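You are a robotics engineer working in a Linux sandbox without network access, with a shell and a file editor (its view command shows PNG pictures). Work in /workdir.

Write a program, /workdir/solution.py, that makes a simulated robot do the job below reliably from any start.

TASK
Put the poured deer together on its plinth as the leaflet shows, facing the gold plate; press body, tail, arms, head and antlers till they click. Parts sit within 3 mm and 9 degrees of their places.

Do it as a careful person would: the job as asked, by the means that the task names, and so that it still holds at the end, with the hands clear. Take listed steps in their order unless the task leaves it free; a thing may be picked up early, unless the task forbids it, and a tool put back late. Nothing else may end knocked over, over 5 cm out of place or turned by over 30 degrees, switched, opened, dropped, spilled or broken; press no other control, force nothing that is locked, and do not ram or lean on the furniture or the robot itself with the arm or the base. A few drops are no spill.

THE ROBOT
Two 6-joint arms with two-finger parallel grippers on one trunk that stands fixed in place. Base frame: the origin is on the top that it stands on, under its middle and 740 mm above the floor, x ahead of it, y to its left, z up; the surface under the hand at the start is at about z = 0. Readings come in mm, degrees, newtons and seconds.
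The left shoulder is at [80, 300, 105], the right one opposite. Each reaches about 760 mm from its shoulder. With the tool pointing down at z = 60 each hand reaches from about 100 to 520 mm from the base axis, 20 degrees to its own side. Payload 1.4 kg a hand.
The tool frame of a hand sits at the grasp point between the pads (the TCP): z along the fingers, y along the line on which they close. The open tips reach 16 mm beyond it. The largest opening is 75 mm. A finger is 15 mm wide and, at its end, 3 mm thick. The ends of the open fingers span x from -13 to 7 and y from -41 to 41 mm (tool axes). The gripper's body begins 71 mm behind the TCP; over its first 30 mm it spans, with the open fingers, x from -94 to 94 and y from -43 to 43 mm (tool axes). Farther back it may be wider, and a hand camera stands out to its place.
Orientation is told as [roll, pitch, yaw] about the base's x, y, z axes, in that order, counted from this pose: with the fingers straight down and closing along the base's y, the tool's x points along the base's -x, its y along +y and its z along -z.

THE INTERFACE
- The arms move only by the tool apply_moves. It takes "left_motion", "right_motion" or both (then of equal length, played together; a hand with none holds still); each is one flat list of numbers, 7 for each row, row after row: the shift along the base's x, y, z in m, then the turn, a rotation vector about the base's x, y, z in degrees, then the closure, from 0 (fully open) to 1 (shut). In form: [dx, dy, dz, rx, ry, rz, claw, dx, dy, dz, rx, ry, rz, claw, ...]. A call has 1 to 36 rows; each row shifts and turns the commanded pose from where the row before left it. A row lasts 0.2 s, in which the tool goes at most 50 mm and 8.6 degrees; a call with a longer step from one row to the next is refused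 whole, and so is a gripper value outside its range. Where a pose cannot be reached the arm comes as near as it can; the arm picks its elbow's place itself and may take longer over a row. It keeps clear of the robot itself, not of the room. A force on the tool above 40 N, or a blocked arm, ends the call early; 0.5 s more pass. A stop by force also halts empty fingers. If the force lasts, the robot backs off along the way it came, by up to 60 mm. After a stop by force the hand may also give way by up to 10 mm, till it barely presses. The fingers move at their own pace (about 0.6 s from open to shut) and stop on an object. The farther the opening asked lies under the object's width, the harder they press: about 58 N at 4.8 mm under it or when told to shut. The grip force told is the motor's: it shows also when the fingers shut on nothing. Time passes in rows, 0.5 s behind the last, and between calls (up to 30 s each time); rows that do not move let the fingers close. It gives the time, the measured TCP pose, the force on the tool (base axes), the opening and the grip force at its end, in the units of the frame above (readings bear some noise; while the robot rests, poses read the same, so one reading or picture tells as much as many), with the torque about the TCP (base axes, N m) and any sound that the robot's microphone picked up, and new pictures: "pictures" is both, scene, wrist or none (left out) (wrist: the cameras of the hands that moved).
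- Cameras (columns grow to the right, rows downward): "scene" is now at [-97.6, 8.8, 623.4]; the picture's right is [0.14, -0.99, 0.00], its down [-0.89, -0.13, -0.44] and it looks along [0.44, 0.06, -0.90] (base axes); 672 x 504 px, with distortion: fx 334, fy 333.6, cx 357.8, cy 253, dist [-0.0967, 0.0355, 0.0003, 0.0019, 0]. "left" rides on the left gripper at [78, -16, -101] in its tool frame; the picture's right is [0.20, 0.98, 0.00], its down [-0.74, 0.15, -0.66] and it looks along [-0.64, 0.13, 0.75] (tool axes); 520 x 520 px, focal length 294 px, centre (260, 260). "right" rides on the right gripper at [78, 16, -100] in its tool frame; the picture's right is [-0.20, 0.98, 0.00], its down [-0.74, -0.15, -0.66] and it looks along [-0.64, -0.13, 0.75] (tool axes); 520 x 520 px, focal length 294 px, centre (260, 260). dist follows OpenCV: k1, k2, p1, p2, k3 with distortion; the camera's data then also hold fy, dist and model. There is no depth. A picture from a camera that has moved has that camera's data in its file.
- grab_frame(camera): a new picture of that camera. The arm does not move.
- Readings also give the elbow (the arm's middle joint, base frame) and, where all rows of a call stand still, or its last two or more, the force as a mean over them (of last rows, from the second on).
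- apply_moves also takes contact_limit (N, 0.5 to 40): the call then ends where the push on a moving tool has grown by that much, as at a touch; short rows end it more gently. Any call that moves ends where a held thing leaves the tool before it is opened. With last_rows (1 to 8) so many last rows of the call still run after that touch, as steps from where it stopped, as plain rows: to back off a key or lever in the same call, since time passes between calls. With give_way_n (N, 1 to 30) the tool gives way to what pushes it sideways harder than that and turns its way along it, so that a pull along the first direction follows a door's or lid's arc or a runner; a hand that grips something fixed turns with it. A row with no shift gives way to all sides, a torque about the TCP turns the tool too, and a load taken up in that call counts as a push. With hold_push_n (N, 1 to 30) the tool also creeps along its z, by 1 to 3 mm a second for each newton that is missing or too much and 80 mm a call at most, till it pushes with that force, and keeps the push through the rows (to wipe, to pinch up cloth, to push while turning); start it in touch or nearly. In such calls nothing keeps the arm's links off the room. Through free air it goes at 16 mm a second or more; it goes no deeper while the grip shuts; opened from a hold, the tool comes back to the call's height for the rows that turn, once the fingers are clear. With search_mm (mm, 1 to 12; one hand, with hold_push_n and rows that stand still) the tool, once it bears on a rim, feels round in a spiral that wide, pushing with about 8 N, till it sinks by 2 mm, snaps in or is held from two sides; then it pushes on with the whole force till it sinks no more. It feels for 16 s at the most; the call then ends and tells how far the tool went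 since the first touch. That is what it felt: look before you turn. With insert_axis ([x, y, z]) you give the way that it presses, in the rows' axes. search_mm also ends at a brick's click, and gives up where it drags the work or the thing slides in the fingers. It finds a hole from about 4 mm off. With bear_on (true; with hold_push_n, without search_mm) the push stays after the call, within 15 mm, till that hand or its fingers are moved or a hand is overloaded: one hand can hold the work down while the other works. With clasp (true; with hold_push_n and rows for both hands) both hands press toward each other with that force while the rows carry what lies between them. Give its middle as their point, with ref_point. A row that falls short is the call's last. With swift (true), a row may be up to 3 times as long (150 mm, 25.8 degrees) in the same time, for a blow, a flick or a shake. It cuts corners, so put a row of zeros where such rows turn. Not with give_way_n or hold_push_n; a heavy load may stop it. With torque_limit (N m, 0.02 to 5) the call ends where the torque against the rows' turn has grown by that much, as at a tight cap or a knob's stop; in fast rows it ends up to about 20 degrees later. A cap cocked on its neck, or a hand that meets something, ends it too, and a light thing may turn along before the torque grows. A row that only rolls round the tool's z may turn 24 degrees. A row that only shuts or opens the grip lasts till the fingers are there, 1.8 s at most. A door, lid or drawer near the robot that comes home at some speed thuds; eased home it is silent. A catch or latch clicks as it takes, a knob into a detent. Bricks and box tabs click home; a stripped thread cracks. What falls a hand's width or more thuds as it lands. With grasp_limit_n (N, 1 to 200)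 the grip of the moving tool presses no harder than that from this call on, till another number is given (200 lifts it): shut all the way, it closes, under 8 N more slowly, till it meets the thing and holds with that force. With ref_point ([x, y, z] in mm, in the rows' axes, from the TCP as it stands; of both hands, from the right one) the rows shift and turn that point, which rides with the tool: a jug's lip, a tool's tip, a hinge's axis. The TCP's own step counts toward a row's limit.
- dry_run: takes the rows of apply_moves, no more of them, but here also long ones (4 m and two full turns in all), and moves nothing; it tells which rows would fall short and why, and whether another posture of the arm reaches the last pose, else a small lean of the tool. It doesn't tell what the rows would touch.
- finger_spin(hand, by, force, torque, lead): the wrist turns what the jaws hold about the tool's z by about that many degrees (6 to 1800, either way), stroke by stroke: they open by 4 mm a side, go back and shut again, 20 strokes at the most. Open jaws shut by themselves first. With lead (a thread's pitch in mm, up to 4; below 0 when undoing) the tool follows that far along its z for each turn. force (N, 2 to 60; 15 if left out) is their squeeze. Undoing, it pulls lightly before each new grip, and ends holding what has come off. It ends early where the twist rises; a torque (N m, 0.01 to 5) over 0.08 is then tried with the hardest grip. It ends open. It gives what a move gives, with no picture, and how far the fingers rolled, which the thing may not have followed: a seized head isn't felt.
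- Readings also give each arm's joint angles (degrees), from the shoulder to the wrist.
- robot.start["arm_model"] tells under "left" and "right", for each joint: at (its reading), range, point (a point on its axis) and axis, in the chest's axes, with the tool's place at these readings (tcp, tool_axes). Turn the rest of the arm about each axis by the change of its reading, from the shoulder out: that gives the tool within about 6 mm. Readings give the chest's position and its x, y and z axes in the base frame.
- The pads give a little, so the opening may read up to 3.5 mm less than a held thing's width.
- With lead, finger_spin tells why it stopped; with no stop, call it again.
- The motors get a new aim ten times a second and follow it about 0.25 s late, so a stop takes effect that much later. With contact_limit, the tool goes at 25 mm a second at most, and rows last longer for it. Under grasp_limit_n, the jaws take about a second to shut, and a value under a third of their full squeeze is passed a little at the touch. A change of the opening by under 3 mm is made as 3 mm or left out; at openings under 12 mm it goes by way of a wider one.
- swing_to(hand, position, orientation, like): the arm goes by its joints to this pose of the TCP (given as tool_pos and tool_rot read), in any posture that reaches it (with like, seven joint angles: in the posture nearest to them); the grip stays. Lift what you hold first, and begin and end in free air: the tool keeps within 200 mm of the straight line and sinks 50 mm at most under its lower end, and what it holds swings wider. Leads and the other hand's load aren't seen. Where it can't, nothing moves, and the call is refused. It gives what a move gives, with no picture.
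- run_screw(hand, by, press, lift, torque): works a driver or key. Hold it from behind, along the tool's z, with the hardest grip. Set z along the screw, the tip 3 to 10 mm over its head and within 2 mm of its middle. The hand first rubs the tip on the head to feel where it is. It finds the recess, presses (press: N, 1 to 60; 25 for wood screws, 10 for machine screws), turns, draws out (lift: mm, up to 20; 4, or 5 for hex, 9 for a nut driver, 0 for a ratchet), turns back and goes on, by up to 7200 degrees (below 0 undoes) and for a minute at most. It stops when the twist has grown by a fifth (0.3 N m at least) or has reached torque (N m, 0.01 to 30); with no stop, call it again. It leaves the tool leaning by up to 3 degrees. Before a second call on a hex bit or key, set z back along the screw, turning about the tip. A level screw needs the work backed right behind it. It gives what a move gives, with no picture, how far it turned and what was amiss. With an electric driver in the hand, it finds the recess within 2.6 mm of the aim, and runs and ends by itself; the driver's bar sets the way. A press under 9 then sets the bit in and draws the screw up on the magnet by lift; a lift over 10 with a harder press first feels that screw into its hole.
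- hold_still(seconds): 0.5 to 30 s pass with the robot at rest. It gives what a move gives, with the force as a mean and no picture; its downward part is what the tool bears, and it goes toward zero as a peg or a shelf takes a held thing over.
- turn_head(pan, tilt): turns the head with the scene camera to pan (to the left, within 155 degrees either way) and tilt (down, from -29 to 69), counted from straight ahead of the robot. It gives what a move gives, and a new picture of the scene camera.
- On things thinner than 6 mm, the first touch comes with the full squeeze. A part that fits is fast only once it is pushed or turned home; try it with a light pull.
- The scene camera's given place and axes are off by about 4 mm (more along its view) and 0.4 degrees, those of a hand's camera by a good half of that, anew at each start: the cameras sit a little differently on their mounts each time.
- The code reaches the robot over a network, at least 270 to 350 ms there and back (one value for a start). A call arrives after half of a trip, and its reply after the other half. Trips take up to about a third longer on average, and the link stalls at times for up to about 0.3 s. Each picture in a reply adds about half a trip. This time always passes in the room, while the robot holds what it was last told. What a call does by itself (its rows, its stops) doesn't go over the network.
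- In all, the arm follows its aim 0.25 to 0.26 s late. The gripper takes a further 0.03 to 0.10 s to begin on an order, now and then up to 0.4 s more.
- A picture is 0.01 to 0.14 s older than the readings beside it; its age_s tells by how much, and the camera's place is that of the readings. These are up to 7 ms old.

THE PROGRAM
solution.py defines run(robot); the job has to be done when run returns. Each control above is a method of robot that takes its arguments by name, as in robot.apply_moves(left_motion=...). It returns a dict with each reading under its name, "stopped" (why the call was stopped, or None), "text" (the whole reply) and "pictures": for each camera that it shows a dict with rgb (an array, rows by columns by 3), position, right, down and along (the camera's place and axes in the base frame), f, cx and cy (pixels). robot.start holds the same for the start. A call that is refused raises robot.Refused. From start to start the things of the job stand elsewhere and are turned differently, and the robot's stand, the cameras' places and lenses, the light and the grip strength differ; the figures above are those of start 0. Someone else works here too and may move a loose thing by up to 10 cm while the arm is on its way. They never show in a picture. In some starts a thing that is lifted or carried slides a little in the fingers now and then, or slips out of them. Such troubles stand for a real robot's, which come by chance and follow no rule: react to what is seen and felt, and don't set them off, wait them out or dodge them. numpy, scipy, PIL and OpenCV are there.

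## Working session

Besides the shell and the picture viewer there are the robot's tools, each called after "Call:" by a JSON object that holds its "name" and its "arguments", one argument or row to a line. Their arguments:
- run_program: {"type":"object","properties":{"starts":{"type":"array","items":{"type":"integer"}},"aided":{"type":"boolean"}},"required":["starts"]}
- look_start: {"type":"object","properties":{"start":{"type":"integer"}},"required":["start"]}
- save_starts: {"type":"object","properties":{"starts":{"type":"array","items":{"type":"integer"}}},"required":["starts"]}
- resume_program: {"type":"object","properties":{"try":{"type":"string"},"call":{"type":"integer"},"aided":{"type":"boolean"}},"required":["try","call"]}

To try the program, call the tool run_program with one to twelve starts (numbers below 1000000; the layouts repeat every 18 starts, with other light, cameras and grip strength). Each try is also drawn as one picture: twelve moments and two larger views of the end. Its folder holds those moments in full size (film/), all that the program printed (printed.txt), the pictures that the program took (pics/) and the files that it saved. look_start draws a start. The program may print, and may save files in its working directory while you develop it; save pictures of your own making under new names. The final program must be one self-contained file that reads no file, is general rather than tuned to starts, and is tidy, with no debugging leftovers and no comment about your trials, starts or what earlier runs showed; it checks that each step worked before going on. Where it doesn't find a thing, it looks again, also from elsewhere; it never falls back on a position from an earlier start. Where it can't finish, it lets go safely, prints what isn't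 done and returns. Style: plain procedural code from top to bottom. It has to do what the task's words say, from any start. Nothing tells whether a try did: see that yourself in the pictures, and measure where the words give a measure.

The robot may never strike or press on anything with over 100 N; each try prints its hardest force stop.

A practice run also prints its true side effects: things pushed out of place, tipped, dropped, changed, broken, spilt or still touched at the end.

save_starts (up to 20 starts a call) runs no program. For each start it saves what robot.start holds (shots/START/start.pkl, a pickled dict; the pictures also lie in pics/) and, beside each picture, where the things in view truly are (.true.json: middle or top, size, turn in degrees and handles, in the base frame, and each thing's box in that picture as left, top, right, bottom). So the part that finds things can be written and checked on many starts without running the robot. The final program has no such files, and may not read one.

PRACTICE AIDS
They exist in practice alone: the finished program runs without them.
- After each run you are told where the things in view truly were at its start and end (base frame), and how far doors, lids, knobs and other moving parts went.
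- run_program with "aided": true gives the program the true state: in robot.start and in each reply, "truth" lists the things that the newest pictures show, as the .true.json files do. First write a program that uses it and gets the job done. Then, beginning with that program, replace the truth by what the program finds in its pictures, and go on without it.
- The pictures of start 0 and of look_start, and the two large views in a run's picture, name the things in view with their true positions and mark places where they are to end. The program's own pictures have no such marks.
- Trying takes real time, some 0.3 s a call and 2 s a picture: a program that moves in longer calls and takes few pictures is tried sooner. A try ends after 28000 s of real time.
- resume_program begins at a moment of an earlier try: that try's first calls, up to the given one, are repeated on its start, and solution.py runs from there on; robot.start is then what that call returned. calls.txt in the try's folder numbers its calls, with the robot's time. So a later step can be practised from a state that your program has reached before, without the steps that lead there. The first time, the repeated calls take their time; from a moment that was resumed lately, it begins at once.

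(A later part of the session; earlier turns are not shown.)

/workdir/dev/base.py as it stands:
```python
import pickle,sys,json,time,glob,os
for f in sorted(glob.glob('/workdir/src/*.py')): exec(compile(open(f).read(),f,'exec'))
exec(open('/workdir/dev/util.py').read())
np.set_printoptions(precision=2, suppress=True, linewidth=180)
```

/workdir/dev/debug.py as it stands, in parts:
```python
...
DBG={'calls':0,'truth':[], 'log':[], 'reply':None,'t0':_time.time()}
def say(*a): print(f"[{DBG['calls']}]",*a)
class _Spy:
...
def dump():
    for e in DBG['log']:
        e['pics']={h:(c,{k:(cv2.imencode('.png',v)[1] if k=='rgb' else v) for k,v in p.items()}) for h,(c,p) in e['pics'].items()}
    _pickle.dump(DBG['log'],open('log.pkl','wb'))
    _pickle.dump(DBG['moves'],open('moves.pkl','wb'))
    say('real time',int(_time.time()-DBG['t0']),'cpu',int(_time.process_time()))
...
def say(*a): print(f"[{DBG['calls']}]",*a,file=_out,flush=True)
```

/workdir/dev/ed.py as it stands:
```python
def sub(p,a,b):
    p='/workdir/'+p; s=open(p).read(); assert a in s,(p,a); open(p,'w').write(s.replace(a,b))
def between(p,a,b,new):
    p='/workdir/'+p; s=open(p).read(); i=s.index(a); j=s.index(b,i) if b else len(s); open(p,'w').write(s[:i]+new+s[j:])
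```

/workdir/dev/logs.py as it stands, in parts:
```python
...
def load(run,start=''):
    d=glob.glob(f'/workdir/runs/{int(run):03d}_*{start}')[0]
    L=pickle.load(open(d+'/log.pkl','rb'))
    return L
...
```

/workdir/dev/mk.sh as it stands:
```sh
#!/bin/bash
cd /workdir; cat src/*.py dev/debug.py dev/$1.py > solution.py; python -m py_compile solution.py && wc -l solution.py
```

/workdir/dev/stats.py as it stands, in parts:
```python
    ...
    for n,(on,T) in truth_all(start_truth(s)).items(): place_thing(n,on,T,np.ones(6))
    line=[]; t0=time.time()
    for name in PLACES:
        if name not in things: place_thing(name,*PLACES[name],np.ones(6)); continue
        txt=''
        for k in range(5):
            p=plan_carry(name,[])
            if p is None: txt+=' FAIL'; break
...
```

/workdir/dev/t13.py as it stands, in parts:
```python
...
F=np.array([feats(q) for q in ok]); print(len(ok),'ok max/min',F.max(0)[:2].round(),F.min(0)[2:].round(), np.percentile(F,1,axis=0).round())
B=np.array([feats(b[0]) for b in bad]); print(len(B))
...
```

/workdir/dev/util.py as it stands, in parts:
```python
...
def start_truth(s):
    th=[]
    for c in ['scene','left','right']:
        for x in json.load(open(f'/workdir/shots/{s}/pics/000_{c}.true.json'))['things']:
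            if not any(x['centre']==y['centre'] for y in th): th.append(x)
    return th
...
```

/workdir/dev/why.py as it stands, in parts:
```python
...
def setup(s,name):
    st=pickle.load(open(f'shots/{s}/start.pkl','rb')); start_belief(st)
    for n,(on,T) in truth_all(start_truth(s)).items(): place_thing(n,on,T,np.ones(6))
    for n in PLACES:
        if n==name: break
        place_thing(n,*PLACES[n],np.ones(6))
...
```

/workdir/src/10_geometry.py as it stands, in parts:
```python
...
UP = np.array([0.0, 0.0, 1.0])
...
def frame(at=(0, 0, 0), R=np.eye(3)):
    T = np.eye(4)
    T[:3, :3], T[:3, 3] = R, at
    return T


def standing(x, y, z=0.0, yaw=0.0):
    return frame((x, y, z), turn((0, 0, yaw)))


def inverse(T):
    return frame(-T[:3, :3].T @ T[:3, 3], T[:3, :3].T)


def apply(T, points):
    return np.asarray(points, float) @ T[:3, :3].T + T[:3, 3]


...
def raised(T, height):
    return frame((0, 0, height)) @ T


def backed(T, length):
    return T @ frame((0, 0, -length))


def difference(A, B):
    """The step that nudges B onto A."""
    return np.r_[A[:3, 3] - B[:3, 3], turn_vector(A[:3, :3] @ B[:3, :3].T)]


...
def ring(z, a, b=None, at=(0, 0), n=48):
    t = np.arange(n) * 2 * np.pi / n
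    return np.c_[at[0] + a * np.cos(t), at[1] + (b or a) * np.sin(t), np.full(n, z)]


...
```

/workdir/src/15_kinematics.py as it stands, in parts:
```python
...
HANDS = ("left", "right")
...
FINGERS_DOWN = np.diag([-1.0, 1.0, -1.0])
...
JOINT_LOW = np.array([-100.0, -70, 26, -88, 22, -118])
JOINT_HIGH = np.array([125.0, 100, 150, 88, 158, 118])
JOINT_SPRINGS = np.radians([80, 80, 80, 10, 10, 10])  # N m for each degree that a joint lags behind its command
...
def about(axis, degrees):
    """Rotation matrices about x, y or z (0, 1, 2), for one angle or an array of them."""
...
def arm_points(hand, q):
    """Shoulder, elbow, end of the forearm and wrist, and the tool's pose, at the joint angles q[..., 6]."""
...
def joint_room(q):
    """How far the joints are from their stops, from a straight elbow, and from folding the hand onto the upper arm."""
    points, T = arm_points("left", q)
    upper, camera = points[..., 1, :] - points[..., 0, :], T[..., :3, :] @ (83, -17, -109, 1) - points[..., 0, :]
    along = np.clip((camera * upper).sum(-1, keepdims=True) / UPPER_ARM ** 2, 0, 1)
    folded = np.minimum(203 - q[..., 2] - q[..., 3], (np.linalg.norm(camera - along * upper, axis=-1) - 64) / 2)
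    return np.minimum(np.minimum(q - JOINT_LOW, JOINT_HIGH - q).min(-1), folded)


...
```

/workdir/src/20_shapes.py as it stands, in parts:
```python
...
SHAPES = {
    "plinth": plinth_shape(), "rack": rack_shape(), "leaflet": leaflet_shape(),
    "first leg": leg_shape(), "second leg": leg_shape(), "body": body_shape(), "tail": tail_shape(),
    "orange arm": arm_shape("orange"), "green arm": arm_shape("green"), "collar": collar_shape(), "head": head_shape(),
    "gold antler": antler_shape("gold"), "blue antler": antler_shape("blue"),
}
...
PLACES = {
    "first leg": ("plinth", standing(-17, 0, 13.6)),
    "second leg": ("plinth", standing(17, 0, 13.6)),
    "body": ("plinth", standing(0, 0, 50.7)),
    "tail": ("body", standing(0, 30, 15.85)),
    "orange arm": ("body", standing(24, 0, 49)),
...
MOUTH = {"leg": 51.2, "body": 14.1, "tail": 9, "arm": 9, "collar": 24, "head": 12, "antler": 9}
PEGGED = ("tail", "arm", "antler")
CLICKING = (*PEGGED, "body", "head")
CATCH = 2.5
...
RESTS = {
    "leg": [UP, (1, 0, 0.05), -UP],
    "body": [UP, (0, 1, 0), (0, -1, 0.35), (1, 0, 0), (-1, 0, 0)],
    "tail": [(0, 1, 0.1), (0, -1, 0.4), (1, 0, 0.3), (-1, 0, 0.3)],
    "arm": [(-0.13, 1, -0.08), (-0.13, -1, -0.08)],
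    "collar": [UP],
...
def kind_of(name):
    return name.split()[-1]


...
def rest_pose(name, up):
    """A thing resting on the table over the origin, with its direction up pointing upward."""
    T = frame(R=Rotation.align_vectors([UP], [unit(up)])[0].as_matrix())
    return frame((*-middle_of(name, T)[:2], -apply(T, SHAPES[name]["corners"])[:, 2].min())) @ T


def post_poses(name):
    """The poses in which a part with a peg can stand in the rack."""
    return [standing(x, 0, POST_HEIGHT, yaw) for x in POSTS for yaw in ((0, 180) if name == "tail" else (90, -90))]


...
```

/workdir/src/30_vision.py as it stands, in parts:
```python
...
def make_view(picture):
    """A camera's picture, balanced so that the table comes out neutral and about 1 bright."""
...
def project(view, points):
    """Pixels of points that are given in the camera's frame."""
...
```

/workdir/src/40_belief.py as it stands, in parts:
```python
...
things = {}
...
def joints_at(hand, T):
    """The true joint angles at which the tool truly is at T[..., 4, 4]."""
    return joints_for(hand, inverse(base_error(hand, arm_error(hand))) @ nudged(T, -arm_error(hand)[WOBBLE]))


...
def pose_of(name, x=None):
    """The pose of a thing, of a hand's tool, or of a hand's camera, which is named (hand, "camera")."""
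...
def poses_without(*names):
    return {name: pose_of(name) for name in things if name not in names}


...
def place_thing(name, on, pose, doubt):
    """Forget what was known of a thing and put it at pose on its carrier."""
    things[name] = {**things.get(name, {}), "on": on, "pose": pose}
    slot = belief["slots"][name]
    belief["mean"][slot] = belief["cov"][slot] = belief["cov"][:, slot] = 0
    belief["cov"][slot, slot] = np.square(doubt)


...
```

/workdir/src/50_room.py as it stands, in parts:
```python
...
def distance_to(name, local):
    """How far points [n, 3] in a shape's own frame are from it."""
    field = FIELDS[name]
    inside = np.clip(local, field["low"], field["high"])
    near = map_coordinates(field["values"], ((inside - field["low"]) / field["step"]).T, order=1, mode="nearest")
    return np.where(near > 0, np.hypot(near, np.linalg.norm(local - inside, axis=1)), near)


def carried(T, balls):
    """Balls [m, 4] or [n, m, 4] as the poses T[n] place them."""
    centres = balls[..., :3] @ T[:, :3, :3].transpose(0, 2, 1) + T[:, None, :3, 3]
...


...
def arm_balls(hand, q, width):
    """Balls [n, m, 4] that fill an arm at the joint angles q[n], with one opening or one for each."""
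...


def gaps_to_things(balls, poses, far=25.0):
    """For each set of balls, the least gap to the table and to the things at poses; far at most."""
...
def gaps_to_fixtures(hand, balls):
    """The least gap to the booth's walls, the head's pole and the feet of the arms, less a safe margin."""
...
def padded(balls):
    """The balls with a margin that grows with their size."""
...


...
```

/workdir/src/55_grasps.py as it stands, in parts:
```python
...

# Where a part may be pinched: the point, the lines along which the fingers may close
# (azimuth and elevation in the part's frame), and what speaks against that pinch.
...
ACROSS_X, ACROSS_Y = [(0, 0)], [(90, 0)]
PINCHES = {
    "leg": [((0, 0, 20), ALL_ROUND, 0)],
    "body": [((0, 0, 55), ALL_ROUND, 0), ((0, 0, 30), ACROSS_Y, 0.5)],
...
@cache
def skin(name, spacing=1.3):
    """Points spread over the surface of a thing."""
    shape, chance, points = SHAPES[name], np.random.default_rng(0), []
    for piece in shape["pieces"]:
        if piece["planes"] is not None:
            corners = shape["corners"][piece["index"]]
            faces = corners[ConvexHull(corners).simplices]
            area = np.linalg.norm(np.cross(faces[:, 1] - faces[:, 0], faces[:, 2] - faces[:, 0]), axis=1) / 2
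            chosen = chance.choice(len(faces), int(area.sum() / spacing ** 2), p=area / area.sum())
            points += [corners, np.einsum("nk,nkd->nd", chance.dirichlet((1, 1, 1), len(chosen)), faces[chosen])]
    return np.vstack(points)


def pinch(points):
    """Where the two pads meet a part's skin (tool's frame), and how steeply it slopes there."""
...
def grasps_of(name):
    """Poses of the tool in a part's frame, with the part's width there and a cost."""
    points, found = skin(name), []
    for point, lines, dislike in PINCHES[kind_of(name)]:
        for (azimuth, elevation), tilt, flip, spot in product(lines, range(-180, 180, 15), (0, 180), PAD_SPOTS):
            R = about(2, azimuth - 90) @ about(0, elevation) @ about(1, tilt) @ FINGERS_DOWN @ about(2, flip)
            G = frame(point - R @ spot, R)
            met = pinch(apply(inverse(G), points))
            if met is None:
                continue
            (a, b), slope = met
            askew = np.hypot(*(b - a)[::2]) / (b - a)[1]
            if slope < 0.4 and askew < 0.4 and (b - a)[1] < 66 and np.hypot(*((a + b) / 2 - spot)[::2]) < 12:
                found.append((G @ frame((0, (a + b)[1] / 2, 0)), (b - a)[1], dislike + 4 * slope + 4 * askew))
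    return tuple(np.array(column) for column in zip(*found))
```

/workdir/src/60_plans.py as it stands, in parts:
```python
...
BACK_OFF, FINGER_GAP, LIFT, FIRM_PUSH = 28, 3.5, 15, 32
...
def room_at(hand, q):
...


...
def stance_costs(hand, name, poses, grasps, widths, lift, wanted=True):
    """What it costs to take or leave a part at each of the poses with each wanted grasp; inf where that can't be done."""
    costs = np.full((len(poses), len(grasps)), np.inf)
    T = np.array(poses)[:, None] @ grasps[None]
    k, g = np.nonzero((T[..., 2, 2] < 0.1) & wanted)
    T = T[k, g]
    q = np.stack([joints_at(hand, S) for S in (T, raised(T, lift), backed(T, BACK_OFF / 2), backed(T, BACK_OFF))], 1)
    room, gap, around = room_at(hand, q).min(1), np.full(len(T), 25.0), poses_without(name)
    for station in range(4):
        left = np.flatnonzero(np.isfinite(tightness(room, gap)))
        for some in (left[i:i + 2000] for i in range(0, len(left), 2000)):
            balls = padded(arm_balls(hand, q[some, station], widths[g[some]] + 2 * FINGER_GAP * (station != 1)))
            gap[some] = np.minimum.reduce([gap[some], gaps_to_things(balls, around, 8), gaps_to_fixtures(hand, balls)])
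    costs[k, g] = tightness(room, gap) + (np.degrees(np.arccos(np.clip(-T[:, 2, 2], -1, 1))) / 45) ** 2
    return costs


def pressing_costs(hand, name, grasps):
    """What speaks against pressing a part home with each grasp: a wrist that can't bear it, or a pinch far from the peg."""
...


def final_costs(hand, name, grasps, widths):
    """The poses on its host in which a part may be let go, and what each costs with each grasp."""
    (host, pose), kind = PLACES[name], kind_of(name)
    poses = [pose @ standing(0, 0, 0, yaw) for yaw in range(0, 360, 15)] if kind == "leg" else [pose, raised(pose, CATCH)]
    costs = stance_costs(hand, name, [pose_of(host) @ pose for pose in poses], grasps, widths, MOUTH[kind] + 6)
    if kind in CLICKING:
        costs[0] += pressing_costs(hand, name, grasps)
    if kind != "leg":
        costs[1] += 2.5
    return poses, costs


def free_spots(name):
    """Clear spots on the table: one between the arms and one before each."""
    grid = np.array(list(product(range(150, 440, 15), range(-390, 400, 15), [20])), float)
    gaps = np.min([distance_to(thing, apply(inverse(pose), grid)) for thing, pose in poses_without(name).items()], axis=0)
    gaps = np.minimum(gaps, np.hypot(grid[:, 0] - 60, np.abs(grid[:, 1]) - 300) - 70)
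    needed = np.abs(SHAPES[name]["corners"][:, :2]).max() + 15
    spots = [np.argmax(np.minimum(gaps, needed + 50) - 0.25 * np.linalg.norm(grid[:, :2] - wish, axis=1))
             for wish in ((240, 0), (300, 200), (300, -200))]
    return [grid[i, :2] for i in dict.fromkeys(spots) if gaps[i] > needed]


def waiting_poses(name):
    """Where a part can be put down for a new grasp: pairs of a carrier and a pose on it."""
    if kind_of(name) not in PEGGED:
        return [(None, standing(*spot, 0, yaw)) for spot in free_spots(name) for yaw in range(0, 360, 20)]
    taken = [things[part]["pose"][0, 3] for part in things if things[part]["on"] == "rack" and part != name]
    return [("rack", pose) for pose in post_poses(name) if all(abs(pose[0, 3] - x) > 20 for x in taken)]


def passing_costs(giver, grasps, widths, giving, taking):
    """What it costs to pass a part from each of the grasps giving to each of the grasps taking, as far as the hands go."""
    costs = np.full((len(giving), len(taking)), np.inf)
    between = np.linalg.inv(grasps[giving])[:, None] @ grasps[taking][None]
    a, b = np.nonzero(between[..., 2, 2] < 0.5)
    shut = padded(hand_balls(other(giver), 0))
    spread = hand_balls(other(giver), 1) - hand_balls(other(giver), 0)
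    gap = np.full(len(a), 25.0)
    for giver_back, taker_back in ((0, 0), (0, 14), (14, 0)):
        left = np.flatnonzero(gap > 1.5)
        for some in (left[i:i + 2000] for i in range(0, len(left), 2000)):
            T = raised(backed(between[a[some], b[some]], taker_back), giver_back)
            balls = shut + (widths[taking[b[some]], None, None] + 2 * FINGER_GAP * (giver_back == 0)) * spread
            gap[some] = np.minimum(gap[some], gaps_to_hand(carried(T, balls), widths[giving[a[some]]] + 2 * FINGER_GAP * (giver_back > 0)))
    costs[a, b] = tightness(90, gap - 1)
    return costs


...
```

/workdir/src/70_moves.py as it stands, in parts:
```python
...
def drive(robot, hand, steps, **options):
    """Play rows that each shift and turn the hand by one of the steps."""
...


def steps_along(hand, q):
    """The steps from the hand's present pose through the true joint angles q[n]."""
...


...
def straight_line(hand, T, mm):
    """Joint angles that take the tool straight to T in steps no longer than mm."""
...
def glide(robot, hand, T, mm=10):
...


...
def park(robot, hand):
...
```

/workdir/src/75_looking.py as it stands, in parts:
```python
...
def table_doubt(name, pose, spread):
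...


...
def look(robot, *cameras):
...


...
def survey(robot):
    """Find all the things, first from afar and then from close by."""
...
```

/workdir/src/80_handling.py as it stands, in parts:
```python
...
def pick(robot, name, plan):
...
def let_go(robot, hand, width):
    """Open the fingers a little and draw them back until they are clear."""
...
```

```bash
cd /workdir; cat >> dev/t13.py <<'EOF'
print('----')
Qb=np.array([b[0] for b in bad]); 
for lo in range(130,175,5):
    a=(F[:,0]>=lo)&(F[:,0]<lo+5); b=(B[:,0]>=lo)&(B[:,0]<lo+5)&(B[:,2]>64)
    print(lo,a.sum(),np.sort(F[a,1])[-6:].round(),'bad',np.sort(B[b,1])[:8].round())
for lim,k in ((165,0.0),(165,0.5),(160,0.6),(168,0.6)):
  for c in (197,200,203):
    f=lambda X:np.minimum.reduce([lim-X[:,0],c-X[:,1]-k*np.maximum(X[:,0]-145,0),(X[:,2]-64)/2])
    print(lim,k,c,'ok accepted',(f(F)>0).mean().round(3),'bad accepted',(f(B)>0).sum(),(f(B)>3).sum())
f=lambda X:np.minimum.reduce([165-X[:,0],203-X[:,1]-0.6*np.maximum(X[:,0]-145,0),(X[:,2]-64)/2])
for i in np.flatnonzero(f(B)>0): print(B[i].round().astype(int),Qb[i].round().astype(int),f(B)[i].round(),arm_points('left',Qb[i])[0][1].round())
EOF
python dev/t13.py | sed -n '/----/,$p'
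```

```text
----
130 674 [216. 217. 217. 217. 219. 219.] bad [186. 216. 217.]
135 610 [221. 222. 222. 222. 224. 224.] bad [205. 211. 212. 216. 217. 218. 219. 219.]
140 539 [223. 225. 225. 226. 227. 229.] bad [200. 206. 207. 208. 208. 212. 214. 214.]
145 435 [225. 226. 228. 228. 230. 230.] bad [180. 198. 198. 199. 206. 207. 210. 211.]
150 352 [220. 220. 223. 227. 227. 233.] bad [194. 202. 205. 208. 209. 211. 211. 212.]
155 278 [213. 214. 216. 218. 221. 225.] bad [184. 190. 191. 197. 200. 207. 208. 223.]
160 191 [204. 204. 205. 205. 206. 207.] bad [143. 165. 173. 175. 180. 184. 188. 193.]
165 136 [206. 207. 207. 207. 209. 210.] bad [172. 181. 188. 200. 201. 204. 208. 209.]
170 60 [192. 192. 193. 195. 198. 202.] bad [191. 194. 202. 206. 206. 208. 212.]
165 0.0 197 ok accepted 0.854 bad accepted 15 10
165 0.0 200 ok accepted 0.879 bad accepted 21 10
165 0.0 203 ok accepted 0.901 bad accepted 27 15
165 0.5 197 ok accepted 0.844 bad accepted 12 6
165 0.5 200 ok accepted 0.868 bad accepted 17 8
165 0.5 203 ok accepted 0.891 bad accepted 19 12
160 0.6 197 ok accepted 0.819 bad accepted 5 4
160 0.6 200 ok accepted 0.843 bad accepted 10 5
160 0.6 203 ok accepted 0.865 bad accepted 11 9
168 0.6 197 ok accepted 0.852 bad accepted 12 9
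168 0.6 200 ok accepted 0.877 bad accepted 18 10
168 0.6 203 ok accepted 0.901 bad accepted 20 16
[146 180 231 255 177 194 185 244 260   4] [ 65 -19 146  34  45  85] 19.0 [ 33. 359. 355.]
[149 199 144 178 117 116 154 184 172   1] [ 19  20 149  50  41  45] 2.0 [164. 264. 353.]
[163 188  83  53 127 140 120 189 182 -13] [ 20 -31 163  25 138  14] 2.0 [-50. 339. 331.]
[158 191 184 206 134 103 133 208 193  -8] [ 34  10 158  33  40  78] 4.0 [113. 264. 365.]
[155 190 148 176 130 137 144 202 202  -5] [ 44   4 155  35  33  56] 7.0 [ 87. 274. 368.]
[157 184 120 108 136 151 146 202 207  -7] [ 69 -24 157  27 150  37] 8.0 [ 28. 383. 345.]
[147 198  98 109 101 115 160 152 135   3] [ 59 -14 147  50  76  27] 4.0 [ 38. 336. 361.]
[161 143 166 180 216 234 182 281 298 -11] [ 69 -21 161 -17  51  48] 4.0 [ 34. 371. 351.]
[133 186 110 117 174 192 212 207 203  16] [ 64  14 133  53 142  35] 17.0 [ 97. 224. 361.]
[147 198 194 210 116 132 159 176 165   3] [ 62 -19 147  51  94  84] 3.0 [ 30. 357. 355.]
[151 194 217 248 136 114 153 219 215  -1] [ 45  17 151  42  33  88] 6.0 [128. 231. 358.]
[112 174 196 260 220 248 257 260 269  26] [ 61  24 112  62  57  36] 29.0 [120. 189. 347.]
[161 165 101  99 179 171 157 233 214 -11] [  5  -5 161   5  45  13] 4.0 [ 58. 300. 368.]
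[142 200 175 220 134 114 174 193 182   3] [ 41  32 142  58  42  53] 3.0 [181. 195. 329.]
[165 173 132 123 160 156 134 230 204 -15] [ 42 -24 165   9  90  31] 0.0 [ -4. 357. 347.]
[163 175  95 102 155 173 136 219 237 -13] [ 56 -53 163  12  59 -12] 2.0 [-47. 459. 263.]
[165 184  69  68 135 146 121 194 202 -15] [ 11 -34 165  19 149 -18] 0.0 [-66. 323. 323.]
[162 180  72  74 145 160 134 202 209 -12] [ 42 -31 162  17  34   0] 3.0 [-25. 377. 332.]
```

```bash
cd /workdir; cat > /tmp/p.py <<'EOF'
exec(open('/workdir/dev/ed.py').read())
sub('src/15_kinematics.py','[125.0, 100, 150, 88, 158, 118]','[125.0, 100, 163, 88, 158, 118]')
sub('src/15_kinematics.py','''    folded = np.minimum(203 - q[..., 2] - q[..., 3], (np.linalg.norm(camera - along * upper, axis=-1) - 64) / 2)
''','''    fold = q[..., 2] + q[..., 3] + 0.7 * np.maximum(q[..., 2] - 145, 0) + 0.25 * np.maximum(np.abs(q[..., 4] - 90) - 35, 0)
    folded = np.minimum(204 - fold, (np.linalg.norm(camera - along * upper, axis=-1) - 63) / 2)
''')
EOF
python /tmp/p.py; cat > dev/t14.py <<'EOF'
exec(open('/workdir/dev/why.py').read().split("if __name__")[0])
for s,name in ((2,'gold antler'),(11,'gold antler'),(2,'orange arm'),(3,'blue antler')):
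    setup(s,name); F=pose_of(PLACES[name][0])@PLACES[name][1]; h='left'; print(s,name)
    p=(3,0,17) if 'ant' in name else (6.3,0,5.5)
    for flip in (0,180):
      for t in range(-60,61,15):
        R=about(1,t)@FINGERS_DOWN@about(2,flip); T=F@frame(p-R@(-1,0,12),R); Q=joints_at(h,np.array([T,raised(T,15),backed(T,28)]))
        if abs(Q[0,5])>130: continue
        b=padded(arm_balls(h,Q,15+0*Q[:,0]))
        print('  ',flip,t,Q[0].round().astype(int),room_at(h,Q).round(),gaps_to_things(b,poses_without(name)).round(),gaps_to_fixtures(h,b).round())
EOF
python dev/t14.py
```

```text
2 gold antler
   0 -15 [  32  -20  106  104   78 -130] [-16. -19. -22.] [11. 25. 25.] [102. 109. 119.]
   0 0 [  49  -28  111   97   90 -112] [ -9. -12. -15.] [12. 25. 25.] [ 99. 108. 115.]
   0 15 [ 69 -32 117  94 105 -92] [ -7.  -9. -12.] [12. 25. 25.] [ 80.  93. 104.]
   0 30 [ 87 -30 123  96 119 -72] [-15. -14. -15.] [12. 25. 25.] [60. 71. 63.]
   0 45 [ 99 -23 129  99 129 -53] [-25. -25. -25.] [11. 25. 25.] [37. 37. 23.]
   0 60 [106 -13 136 102 135 -36] [-36. -37. -36.] [ 9. 16. 21.] [8. 8. 1.]
   180 -60 [  5  22 101 115  69  13] [-27. -30. -32.] [ 3. 11. 14.] [102. 109. 123.]
   180 -45 [  7  12 100 110  72  19] [-22. -25. -27.] [ 9. 22. 25.] [102. 109. 123.]
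   180 -30 [ 10   2 100 104  76  26] [-16. -20. -22.] [12. 25. 25.] [101. 109. 121.]
   180 -15 [ 15  -8 102  98  82  33] [-10. -14. -16.] [12. 25. 25.] [101. 108. 118.]
   180 0 [ 23 -18 105  92  90  42] [ -4.  -8. -11.] [12. 25. 25.] [101. 108. 115.]
   180 15 [ 35 -26 109  88 102  53] [-0. -3. -7.] [11. 25. 25.] [101. 108. 107.]
   180 30 [ 52 -32 114  88 118  69] [ 0. -3. -8.] [11. 25. 25.] [97. 97. 88.]
   180 45 [ 73 -31 118  95 135  92] [-12. -10. -18.] [10. 25. 25.] [87. 90. 78.]
   180 60 [ 90 -24 123 110 145 124] [-34. -34. -38.] [10. 25. 21.] [49. 49. 21.]
11 gold antler
   0 -30 [  17  -12  103  108   66 -129] [-20. -23. -26.] [11. 25. 25.] [110. 117. 126.]
   0 -15 [  30  -20  105  100   76 -112] [-12. -15. -18.] [11. 25. 25.] [110. 117. 125.]
   0 0 [ 47 -24 109  95  90 -95] [ -7. -10. -13.] [12. 25. 25.] [110. 117. 123.]
   0 15 [ 64 -23 113  94 105 -78] [ -6.  -9. -12.] [12. 25. 25.] [102. 102.  95.]
   0 30 [ 77 -19 117  96 117 -62] [ -9. -11. -14.] [12. 25. 25.] [56. 56. 39.]
   0 45 [ 86 -11 122  99 126 -47] [-17. -17. -17.] [11. 25. 25.] [ 11.  11. -13.]
   0 60 [ 90  -1 127 102 133 -32] [-26. -28. -25.] [ 9. 16. 21.] [-23. -23. -52.]
   180 -60 [ -5  18 106 111  62  18] [-23. -27. -28.] [ 3. 11. 14.] [110. 117. 125.]
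   180 -45 [ -2   8 104 107  66  27] [-19. -22. -24.] [ 9. 22. 25.] [110. 117. 126.]
   180 -30 [  2  -1 103 102  71  36] [-14. -17. -20.] [12. 25. 25.] [110. 117. 126.]
   180 -15 [  9 -10 104  97  79  46] [ -9. -12. -15.] [12. 25. 25.] [110. 116. 125.]
   180 0 [ 19 -18 105  93  90  57] [ -5.  -8. -11.] [12. 25. 25.] [109. 116. 123.]
   180 15 [ 34 -23 107  91 104  71] [-3. -6. -9.] [11. 25. 25.] [105. 105.  98.]
   180 30 [ 51 -24 110  94 120  89] [ -6.  -9. -13.] [11. 25. 25.] [84. 84. 71.]
   180 45 [ 67 -20 113 102 133 111] [-14. -17. -23.] [10. 25. 25.] [73. 73. 54.]
2 orange arm
   0 -15 [  37  -26  125   89   78 -125] [-10. -10. -10.] [-0. 15. 13.] [60. 71. 81.]
   0 0 [  55  -33  130   83   90 -106] [-9. -9. -8.] [ 1. 16. 18.] [45. 56. 66.]
   0 15 [ 75 -34 134  81 105 -85] [-11. -11. -11.] [ 1. 15. 23.] [33. 42. 51.]
   0 30 [ 93 -28 138  82 118 -65] [-16. -17. -17.] [ 1. 15. 24.] [24. 29. 39.]
   0 45 [104 -17 142  83 126 -47] [-21. -23. -22.] [ 0. 15. 21.] [17. 21. 16.]
   0 60 [110  -1 144  84 132 -32] [-26. -29. -26.] [ 0. 12. 20.] [3. 3. 2.]
   180 -60 [  6  26 112  99  68  13] [-11. -14. -16.] [-10.  -2.  -0.] [77. 78. 93.]
   180 -45 [  8  14 114  93  71  20] [ -5.  -9. -11.] [-2.  3.  3.] [77. 78. 90.]
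   180 -30 [ 12   1 117  88  75  27] [-1. -3. -6.] [-2.  4.  6.] [77. 78. 87.]
   180 -15 [ 17 -11 120  83  81  35] [ 1.  1. -1.] [ 0.  6. 11.] [77. 78. 84.]
   180 0 [ 26 -22 124  78  90  45] [2. 2. 2.] [ 1. 11. 16.] [71. 78. 80.]
   180 15 [ 40 -32 128  76 103  58] [0. 1. 0.] [ 1. 14. 22.] [59. 68. 74.]
   180 30 [ 59 -36 132  77 119  76] [-5. -4. -7.] [ 1. 14. 23.] [46. 56. 59.]
   180 45 [ 79 -32 134  86 134 102] [-18. -18. -22.] [ 0. 14. 21.] [34. 43. 44.]
3 blue antler
   0 -30 [  54    5   87  106   65 -128] [-18. -22. -25.] [ 9. 14.  8.] [74. 74. 88.]
   0 -15 [  63   -3   92   97   76 -115] [ -9. -13. -16.] [11. 16. 14.] [48. 48. 55.]
   0 0 [  74   -8   98   90   90 -104] [-2. -6. -9.] [12. 16. 17.] [26. 26. 26.]
   0 15 [ 86 -10 104  86 105 -92] [ 2. -1. -5.] [12. 17. 20.] [10. 10.  4.]
   0 30 [ 96  -9 109  84 120 -81] [ 4.  0. -4.] [12. 17. 25.] [-20. -20. -28.]
   0 45 [103  -5 115  85 133 -69] [ 2. -0. -5.] [11. 17. 25.] [-42. -42. -44.]
   0 60 [108   3 119  89 145 -54] [ -9. -10. -11.] [ 9. 16. 21.] [-54. -54. -37.]
   180 -60 [ 37  33  83 117  57  22] [-29. -32. -35.] [0. 4. 3.] [124. 124. 147.]
   180 -45 [ 39  24  83 110  62  32] [-22. -25. -29.] [4. 3. 3.] [124. 124. 142.]
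   180 -30 [ 43  15  85 102  69  41] [-14. -18. -21.] [4. 4. 5.] [ 93.  93. 107.]
   180 -15 [48  7 87 95 79 49] [ -7. -11. -14.] [ 3.  6. 10.] [59. 59. 66.]
   180 0 [56 -1 91 90 90 58] [-2. -5. -8.] [ 5. 11. 18.] [30. 30. 30.]
   180 15 [ 65  -7  96  85 104  67] [ 3. -1. -4.] [10. 15. 20.] [8. 8. 4.]
   180 30 [ 77 -10 101  83 119  77] [ 5.  1. -3.] [11. 16. 25.] [ -4.  -4. -10.]
   180 45 [ 88 -10 105  85 135  90] [ 3. -1. -7.] [10. 17. 25.] [ -9.  -9. -14.]
   180 60 [ 97  -6 109  93 149 108] [ -5.  -9. -16.] [10. 17. 21.] [-37. -37. -54.]
```

```bash
cd /workdir; ls runs/015_start0; grep -rl "side effects" runs/015_start0 runs/015_start4 2>/dev/null; cat > /tmp/p.py <<'EOF'
exec(open('/workdir/dev/ed.py').read())
sub('src/55_grasps.py','''    "leg": [''','''    "plinth": [((0, 0, 48), ACROSS_X, 0)],
    "leg": [''')
EOF
python /tmp/p.py; cat > dev/e11.py <<'EOF'
def run(robot):
    robot=_Spy(robot)
    try:
        survey(robot)
        name='plinth'; G,W,D=grasps_of(name); P=pose_of(name); F=P.copy(); F=frame((30,70,0))@P@standing(0,0,0,-45)
        best=None
        for h in HANDS:
            c=stance_costs(h,name,[P,F],G,W,LIFT).sum(0)+D
            if best is None or c.min()<best[0]: best=(c.min(),h,c.argmin())
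        say(best); h=best[1]; plan={'hand':h,'grasp':G[best[2]],'width':W[best[2]]}
        pick(robot,name,plan); say('held',difference(pose_of(name),P),DBG['reply'][h+'_force'])
        glide(robot,h,raised(F,6)@inverse(things[name]['pose']),10); look(robot,h); say('moved',difference(pose_of(name),F))
        drive(robot,h,steps_along(h,straight_line(h,raised(F,-2)@inverse(things[name]['pose']),1.5)),contact_limit=5)
        look(robot,h); say('down',difference(pose_of(name),F)); place_thing(name,None,F,table_doubt(name,F,3))
        let_go(robot,h,plan['width']); look(robot,h); say('left',difference(pose_of(name),F)); park(robot,h)
    except Trouble as t: say('TROUBLE',t)
    finally: dump()
EOF
dev/mk.sh e11
```

```text
calls.txt
film
film.png
log.pkl
moves.pkl
out.txt
pics
printed.txt
solution.py
1876 solution.py
```

Call:
{"name": "run_program", "arguments": {
  "starts": [18],
  "aided": true
}}

```text
start 18: the program ran to its end; ended at 229 s after 81 calls; force stops 0; side effects: none; picture: runs/021_start18/film.png
truly, at the start (base frame, mm): figure plinth middle [196.0, 44.0, 32.0], turned -109.0 degrees; deer leg middle [153.0, 228.0, 18.0], turned 179.0 degrees; deer leg middle [285.0, 173.0, 18.0], turned 28.0 degrees; bell collar middle [494.0, -184.0, 6.0], turned 89.0 degrees; deer body middle [345.0, 87.0, 37.0], turned -157.0 degrees; deer head middle [310.0, 409.0, 23.0], turned -176.0 degrees; deer tail middle [348.0, -90.0, 51.0], turned -91.0 degrees; deer arm middle [168.0, -120.0, 10.0], turned -53.0 degrees; antler middle [337.0, -48.0, 61.0], turned 179.0 degrees; deer arm middle [391.0, -327.0, 10.0], turned 111.0 degrees; antler middle [336.0, -174.0, 61.0], turned -1.0 degrees; deer leaflet middle [577.0,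 189.0, 133.0], turned -79.0 degrees; figure parts rack middle [344.0, -90.0, 22.0], turned -91.0 degrees
truly, at the end (base frame, mm): figure plinth middle [224.0, 113.0, 32.0], turned -154.0 degrees; deer leg middle [153.0, 228.0, 18.0], turned 179.0 degrees; deer leg middle [285.0, 173.0, 18.0], turned 28.0 degrees; bell collar middle [494.0, -184.0, 6.0], turned 89.0 degrees; deer body middle [345.0, 87.0, 37.0], turned -157.0 degrees; deer head middle [310.0, 409.0, 23.0], turned -176.0 degrees; deer tail middle [348.0, -90.0, 51.0], turned -91.0 degrees; deer arm middle [168.0, -120.0, 10.0], turned -53.0 degrees; antler middle [337.0, -48.0, 61.0], turned 179.0 degrees; deer arm middle [391.0, -327.0, 10.0], turned 111.0 degrees; antler middle [336.0, -174.0, 61.0], turned -1.0 degrees
```

```bash
cd /workdir; tail -16 runs/021_start18/out.txt | cut -c1-200
```

```text
[55] look r rack:90 body:97 blan:97 tail:97 goan:100 right:95
[57] look r rack:92 body:96 orar:100 tail:83 goan:98 right:97
[57] look r rack:94 body:96 orar:100 tail:85 goan:98 right:97
[57] (np.float64(0.09166724556079958), 'left', np.int64(25))
[61] look l plin:91 body:97 sele:99 orar:96 left:92
[63] look l rack:87 plin:86 sele:100 orar:90 left:92
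[65] look l rack:86 plin:83 sele:100 left:94
[73] look l rack:88 plin:81 sele:100
[73] held [ 0.9  0.9 10.2  0.3  0.4 -0. ] [0.4, 0.6, -3.1]
[75] look l plin:70 body:80 sele:92
[75] moved [-1.5 -3.   8.6 -0.3  0.7  0.1]
[77] look l plin:80 body:77 sele:98 orar:96
[77] down [-0.3 -0.6  0.5 -0.2  0.2  0. ]
[80] look l plin:82 body:90 sele:99 left:87
[80] left [-0.1 -0.4  0.  -0.  -0.  -0. ]
[81] real time 164 cpu 45
```

```bash
cd /workdir; cat > /tmp/p.py <<'EOF'
exec(open('/workdir/dev/ed.py').read())
between('src/55_grasps.py','# Where a part may be pinched','@cache\ndef skin','''
def fan(*azimuths, lean=0):
    """Closing lines across an axis that leans from z toward x; each is the y axis of a frame."""
    return [about(1, lean) @ about(2, azimuth - 90) for azimuth in azimuths]


# Where a thing may be pinched: the point, the lines along which the fingers may close, and what speaks against that pinch.
ALL_ROUND = fan(*range(0, 180, 15))
PINCHES = {
    "plinth": [((0, 0, 48), fan(0), 0)],
    "leg": [((0, 0, 20), ALL_ROUND, 0)],
    "body": [((0, 0, 55), ALL_ROUND, 0), ((0, 0, 30), fan(90), 0.5)],
    "tail": [((0, 3.8, 11), ALL_ROUND, 0), ((0, 3.8, 11), fan(0, lean=20) + fan(0, lean=-20), 0.5)],
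    "arm": [((6.3, 0, 5.5), fan(90), 0), ((6.3, 0, 5.5), fan(78, 102), 1), ((20.6, 0, -12.5), fan(90), 1),
            ((21.8, 0, -17), fan(0, 15, -15, 35, -35, lean=-14.8), 1), ((22.8, 0, -21), fan(0, 15, -15, lean=-14.8), 1.5),
            ((16, 0, -11.5), fan(0, lean=66), 3)],
    "collar": [((0, 0, 7), ALL_ROUND, 0)],
    "head": [((0, 0, 18), [about(0, slant) for slant in (0, 12, -12)], 0), ((0, 0, 18), fan(0), 1)],
    "antler": [((3, 0, 17), fan(90), 0), ((0, 0, 6), ALL_ROUND, 0.5), ((6, 0, 31), fan(90), 1), ((13, 0, 23.5), fan(90), 2)],
}
PAD_SPOTS = ((-1, 0, 12), (-2, 0, 6))


''')
sub('src/55_grasps.py','''        for (azimuth, elevation), tilt, flip, spot in product(lines, range(-180, 180, 15), (0, 180), PAD_SPOTS):
            R = about(2, azimuth - 90) @ about(0, elevation) @ about(1, tilt) @ FINGERS_DOWN @ about(2, flip)
''','''        for line, tilt, flip, spot in product(lines, range(-180, 180, 15 if len(lines) > 5 else 10), (0, 180), PAD_SPOTS):
            R = line @ about(1, tilt) @ FINGERS_DOWN @ about(2, flip)
''')
sub('src/60_plans.py','''    k, g = np.nonzero((T[..., 2, 2] < 0.1) & wanted)
''','''    lowest = T[..., 2, 3] + 15 * T[..., 2, 2] - np.abs(T[..., 2, 1]) * (widths / 2 + FINGER_GAP)
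    k, g = np.nonzero((T[..., 2, 2] < 0.1) & (lowest > 1) & wanted)
''')
between('src/60_plans.py','def waiting_poses','def passing_costs','''def waiting_poses(name):
    """Where a part can be put down for a new grasp: pairs of a carrier and a pose on it."""
    rests = [rest_pose(name, up) for up in {"arm": RESTS["arm"], "antler": [], "tail": []}.get(kind_of(name), [UP])]
    poses = [(None, standing(*spot, 0, yaw) @ rest) for rest in rests for spot in free_spots(name) for yaw in range(0, 360, 20 * len(rests))]
    if kind_of(name) in PEGGED:
        taken = [things[part]["pose"][0, 3] for part in things if things[part]["on"] == "rack" and part != name]
        poses += [("rack", pose) for pose in post_poses(name) if all(abs(pose[0, 3] - x) > 20 for x in taken)]
    return poses


''')
open('/workdir/src/60_plans.py','a').write('''

def assembly_cost(plinth):
    """What it would cost to bring home the parts that are hard to reach, with the plinth at that pose."""
    as_they_are, cost = dict(things), 0
    things["plinth"] = {"on": None, "pose": plinth}
    for name, (host, pose) in PLACES.items():
        if kind_of(name) in CLICKING:
            grasps, widths, dislike = grasps_of(name)
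            cost += min(20, *((final_costs(hand, name, grasps, widths, early=False)[1] + dislike).min() for hand in HANDS))
        things[name] = {"on": host, "pose": pose}
    things.clear()
    things.update(as_they_are)
    return cost


def plan_plinth():
    """Where the arms can hardly build on the plinth as it stands: a carry that shifts and turns it a little. Else None."""
    grasps, widths, _ = grasps_of("plinth")
    start, around = pose_of("plinth"), poses_without("plinth")
    rim = np.c_[ring(8, 53), np.zeros(48)]
    least_gap = min(gaps_to_things(carried(start[None], rim + (0, 0, 22, 0)), around, 30)[0], 20)
    taking = {hand: stance_costs(hand, "plinth", [start], grasps, widths, LIFT)[0] for hand in HANDS}
    best, least = None, assembly_cost(start) - 6
    for angle, yaw in product(range(0, 360, 45), (-22, 0, 22)) if least > 8 else ():
        pose = frame(about(2, angle) @ (38, 0, 0)) @ start @ standing(0, 0, 0, yaw)
        if gaps_to_things(carried(pose[None], rim + (0, 0, 22, 0)), around, 30)[0] < least_gap:
            continue
        costs = np.array([taking[hand] + stance_costs(hand, "plinth", [pose], grasps, widths, LIFT)[0] for hand in HANDS])
        cost = assembly_cost(pose) + costs.min() / 2 if np.isfinite(costs.min()) else np.inf
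        if cost < least:
            side, number = np.unravel_index(costs.argmin(), costs.shape)
            best, least = {"hand": HANDS[side], "grasp": grasps[number], "width": widths[number], "to": None, "pose": pose}, cost
    return best
''')
between('src/60_plans.py','def final_costs','def free_spots','''def final_costs(hand, name, grasps, widths, early=True):
    """The poses on its host in which a part may be let go (early: before it clicks), and what each costs with each grasp."""
    (host, pose), kind = PLACES[name], kind_of(name)
    poses = [pose @ standing(0, 0, 0, yaw) for yaw in range(0, 360, 15)] if kind == "leg" else [pose, raised(pose, CATCH)][:1 + early]
    costs = stance_costs(hand, name, [pose_of(host) @ pose for pose in poses], grasps, widths, MOUTH[kind] + 6)
    if kind in CLICKING:
        costs[0] += pressing_costs(hand, name, grasps)
    if kind != "leg":
        costs[1:] += 2.5
    return poses, costs


''')
sub('dev/stats.py','''    line=[]; t0=time.time()
''','''    line=[]; t0=time.time()
    for n in ('body','first leg','second leg'):
        if n not in things: place_thing(n,None,standing(650,500),np.ones(6))
    c0=assembly_cost(pose_of('plinth')); p=plan_plinth(); head=f'{c0:.0f}'
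    if p: head+=f"->{assembly_cost(p['pose']):.0f} {difference(p['pose'],pose_of('plinth'))[[0,1,5]].round()} {int(time.time()-t0)}s"; place_thing('plinth',None,p['pose'],np.ones(6))
''')
sub('dev/stats.py',"print(s,","print(s,head,")
EOF
python /tmp/p.py; export OMP_NUM_THREADS=1 OPENBLAS_NUM_THREADS=1; (python dev/stats.py 0 1 2 3 4 5 6 7 8 > /tmp/s1.txt 2>&1 & python dev/stats.py 9 10 11 12 13 14 15 16 17 > /tmp/s2.txt 2>&1; wait); cat /tmp/s1.txt /tmp/s2.txt
```

```text
0 5 bo(0) L0>0|ta(0) R0>0|orar(9) L7> R>19|grar(10) R12> L>29|co(3) R14>14|he(5) L23>23|goan(1) R19>19|blan(4) L50>50 28
1 7 bo(2) L14>14|ta(10) R14>r14 L29>29|orar(12) R7> L>9|grar(9) R6> L>19|co(2) L0>0|he(6) R11>t11 L9>9|goan(15) R70> L>45^ pL29(1)|blan(9) R9>r9 L19>19 37
2 63->7 [ 38.   0. -22.] 5s bo(2) L14>14|ta(10) R0>r0 R29>29|orar(9) R7> L>19|grar(10) R16>85^ pL0(3)|co(8) R0>t0 L0>0|he(5) L0>t0 L9>9|goan(15) R0>r0 L50>50^ pL29(1)|blan(18) R50> L>59^ pL29(1) 28
3 28->6 [ 38.   0. -22.] 10s bo(1) L14>14|ta(2) R14>14|orar(10) R16> L>29|grar FAIL|co(2) L0>0|he(5) L0>t0 L9>9|goan(13) R0>r0 L19>19|blan(9) R0>r0 L29>29 42
4 6 bo(1) L0>0|ta(1) R0>0|orar(9) R7> L>29|grar(10) L6> R>29|co(2) L0>0|he(3) R15>15|goan(1) R29>29|blan(15) R9> L> R>29 28
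5 7 bo(1) L0>0|ta(3) R19>19|orar(9) L7> R>29|grar(9) R6> L>29|co(13) L30>t29 L0>0|he(0) L15>15|goan(1) R29>29|blan(13) R0>r0 L39>40 30
6 5 bo(1) L14>14|ta(2) R14>14|orar(9) L7> R>19|grar(9) R6> L>29|co(2) R0>0|he(1) L19>19|goan(1) R19>19|blan(10) R9>r9 L29>29 32
7 10 bo(1) L0>0|ta(3) L22>22|orar(10) R7> L>29|grar(10) R10> L>9|co(8) R0>t0 L0>0|he(2) L9>9|goan(7) R59>59|blan(11) R0>r0 L29>29 16
8 7 bo(0) L14>14|ta(1) L0>0|orar(14) L2> R>50^ pL9(2)|grar(11) R14> L>29|co(3) L14>14|he(0) L9>9|goan(1) L19>19|blan(12) R9>r9 L19>19 23
9 8 bo(1) R14>14|ta(1) R0>0|orar(13) R7> L>40|grar(11) L10> R>29|co(5) R29>29|he(1) R23>23|goan(1) R19>19|blan(15) R14>r14 R29>29 32
10 6 bo(2) R29>30|ta(10) R0>r0 R29>30|orar(9) R16> L>30|grar(11) R10> L>30|co(2) L0>0|he(0) L9>9|goan(43) R0>r0 R29>r29 R45> L>50^ pL30(1)|blan(17) R59> L>60^ pL30(1) 41
11 34->8 [ 38.   0. -22.] 8s bo(1) L14>14|ta(2) L14>14|orar(13) L16> R>40|grar(11) R14> L>29|co(8) R0>t0 L0>0|he(0) L15>15|goan(3) L29>29|blan(17) L29> R> L>29 35
12 5 bo(1) L0>0|ta(0) R0>0|orar(9) L7> R>29|grar(9) R6> L>29|co(10) R14>t14 R0>0|he(2) L9>9|goan(1) R19>19|blan(10) R0>r0 L39>39 31
13 8 bo(3) L14>14|ta(6) R27>27|orar(9) R13> L>29|grar(11) R10> L>29|co(3) L14>14|he(0) L15>15|goan(2) L29>29|blan(13) R0>r0 L29>29 25
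14 7 bo(0) L14>14|ta(9) R0>r0 R29>29|orar(9) R7> L>29|grar(11) R10> L>29|co(3) L14>14|he(5) L0>t0 L15>15|goan(3) R39>39|blan(17) R50> L>59^ pL29(1) 35
15 6 bo(3) L14>14|ta(9) R0>r0 R29>29|orar(9) R16> L>29|co(7) L29>29^|he(1) R19>19|goan(16) R9> L> R>39|blan(2) R29>29 33
16 8 bo(1) L14>14|ta(5) R22>22|orar(9) L7> R>29|grar(9) R6> L>29|co(3) L14>14|he(1) L19>19|goan(3) R39>39|blan(10) R0>r0 L39>39 26
17 9 bo(1) L14>14|ta(11) R0>r0 L14>14|orar(10) R7> L>39|grar(9) R10> L>29|co(3) L14>14|he(6) L9>t9 L15>15|goan(15) R14>r14 L29>29|blan(7) L59>59^ pL39(1) 27
```

```bash
cd /workdir; sed -i 's/((0, 0, 6), ALL_ROUND, 0.5)/((0, 0, 7.5), ALL_ROUND, 0.5)/' src/55_grasps.py; cat > dev/t15.py <<'EOF'
exec(open('/workdir/dev/why.py').read().split("if __name__")[0])
s,name=3,'green arm'; setup(s,name); P=pose_of(name)
print([t for t in start_truth(s) if 'arm' in t['name']])
print('gap to rack',distance_to('rack',apply(inverse(pose_of('rack'))@P,skin(name))).min())
G,W,D=grasps_of(name); T=P@G; k=np.flatnonzero((T[:,2,2]<-0.5)&(abs(T[:,2,1])<0.4))
q=joints_at('right',T[k]); b=padded(arm_balls('right',q,W[k]+7)); 
g1=gaps_to_things(b,{}); g2=gaps_to_things(b,poses_without(name)); r=room_at('right',q)
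for i in np.argsort(-np.minimum(g2,r))[:12]: print(apply(G[k[i]],(-1,0,9)).round(),G[k[i]][:3,1].round(1),T[k[i]][:3,2].round(1),W[k[i]].round(),D[k[i]].round(1),g1[i].round(1),g2[i].round(1),r[i].round())
print(sorted(set(W.round())))
im=np.full((600,600,3),255,np.uint8)
for n in ('rack',name,'gold antler','blue antler'):
    for pc in SHAPES[n]['pieces']:
        c=apply(pose_of(n),SHAPES[n]['corners'][pc['index']]); uv=np.c_[300-(c[:,1]-P[1,3])*4,350-(c[:,0]-P[0,3])*4].astype(np.int32)
        cv2.polylines(im,[cv2.convexHull(uv)],True,(0,0,0))
st=pickle.load(open(f'shots/{s}/start.pkl','rb')); v=make_view(st['pictures']['scene']); u=project(v,apply(inverse(v['pose']),P[:3,3])).astype(int)
cv2.imwrite('view/a.png',np.hstack([im,cv2.resize(st['pictures']['scene']['rgb'][u[1]-50:u[1]+50,u[0]-50:u[0]+50,::-1],(600,600),interpolation=cv2.INTER_CUBIC)]))
EOF
python dev/t15.py
```

```text
[{'name': 'deer arm', 'centre': [465.0, -321.0, 10.0], 'size': [37.0, 20.0, 44.0], 'yaw': 153.0, 'tilt': 97, 'foot_top_z': [-5.0, 26.0], 'box': [492, 204, 508, 221]}, {'name': 'deer arm', 'centre': [245.0, -178.0, 10.0], 'size': [37.0, 20.0, 44.0], 'yaw': -50.0, 'tilt': 93, 'foot_top_z': [-2.0, 22.0], 'box': [439, 281, 464, 296]}]
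gap to rack 1.1986790895462036
[ 17.  -3. -11.] [-0.4 -0.   0.9] [ 0.4 -0.2 -0.9] 51.0 3.6 3.9 -0.2 15.0
[ 16.  -3. -11.] [ 0.4  0.  -0.9] [ 0.3 -0.1 -1. ] 51.0 3.6 3.6 -0.4 22.0
[ 22.  -3. -16.] [1.  0.  0.3] [ 0.3  0.2 -0.9] 17.0 1.1 1.8 -0.4 11.0
[ 16.  -3. -11.] [-0.4 -0.   0.9] [ 0.3 -0.1 -1. ] 51.0 3.6 4.1 -0.5 15.0
[ 17.  -3. -10.] [-0.4 -0.   0.9] [ 0.5 -0.3 -0.8] 51.0 3.4 3.8 -0.6 15.0
[ 17.  -3. -11.] [ 0.4  0.  -0.9] [ 0.4 -0.2 -0.9] 51.0 3.6 3.0 -0.6 20.0
[ 17.  -3. -10.] [ 0.4  0.  -0.9] [ 0.5 -0.3 -0.8] 50.0 3.6 2.7 -0.7 18.0
[ 18.  -2. -10.] [ 0.4  0.  -0.9] [ 0.6 -0.3 -0.7] 50.0 3.7 2.4 -0.7 13.0
[ 16.  -3. -11.] [-0.4 -0.   0.9] [ 0.1 -0.  -1. ] 51.0 3.6 4.4 -0.7 14.0
[ 21.  -3. -16.] [1.  0.  0.3] [ 0.4  0.4 -0.8] 17.0 1.1 1.3 -0.8 9.0
[ 23.  -3. -20.] [1.  0.  0.3] [ 0.3  0.2 -0.9] 17.0 1.8 1.9 -1.1 13.0
[ 15.  -3. -11.] [-0.4 -0.   0.9] [-0.1  0.  -1. ] 51.0 3.6 4.4 -1.1 7.0
[np.float64(17.0), np.float64(18.0), np.float64(19.0), np.float64(20.0), np.float64(29.0), np.float64(50.0), np.float64(51.0)]
```

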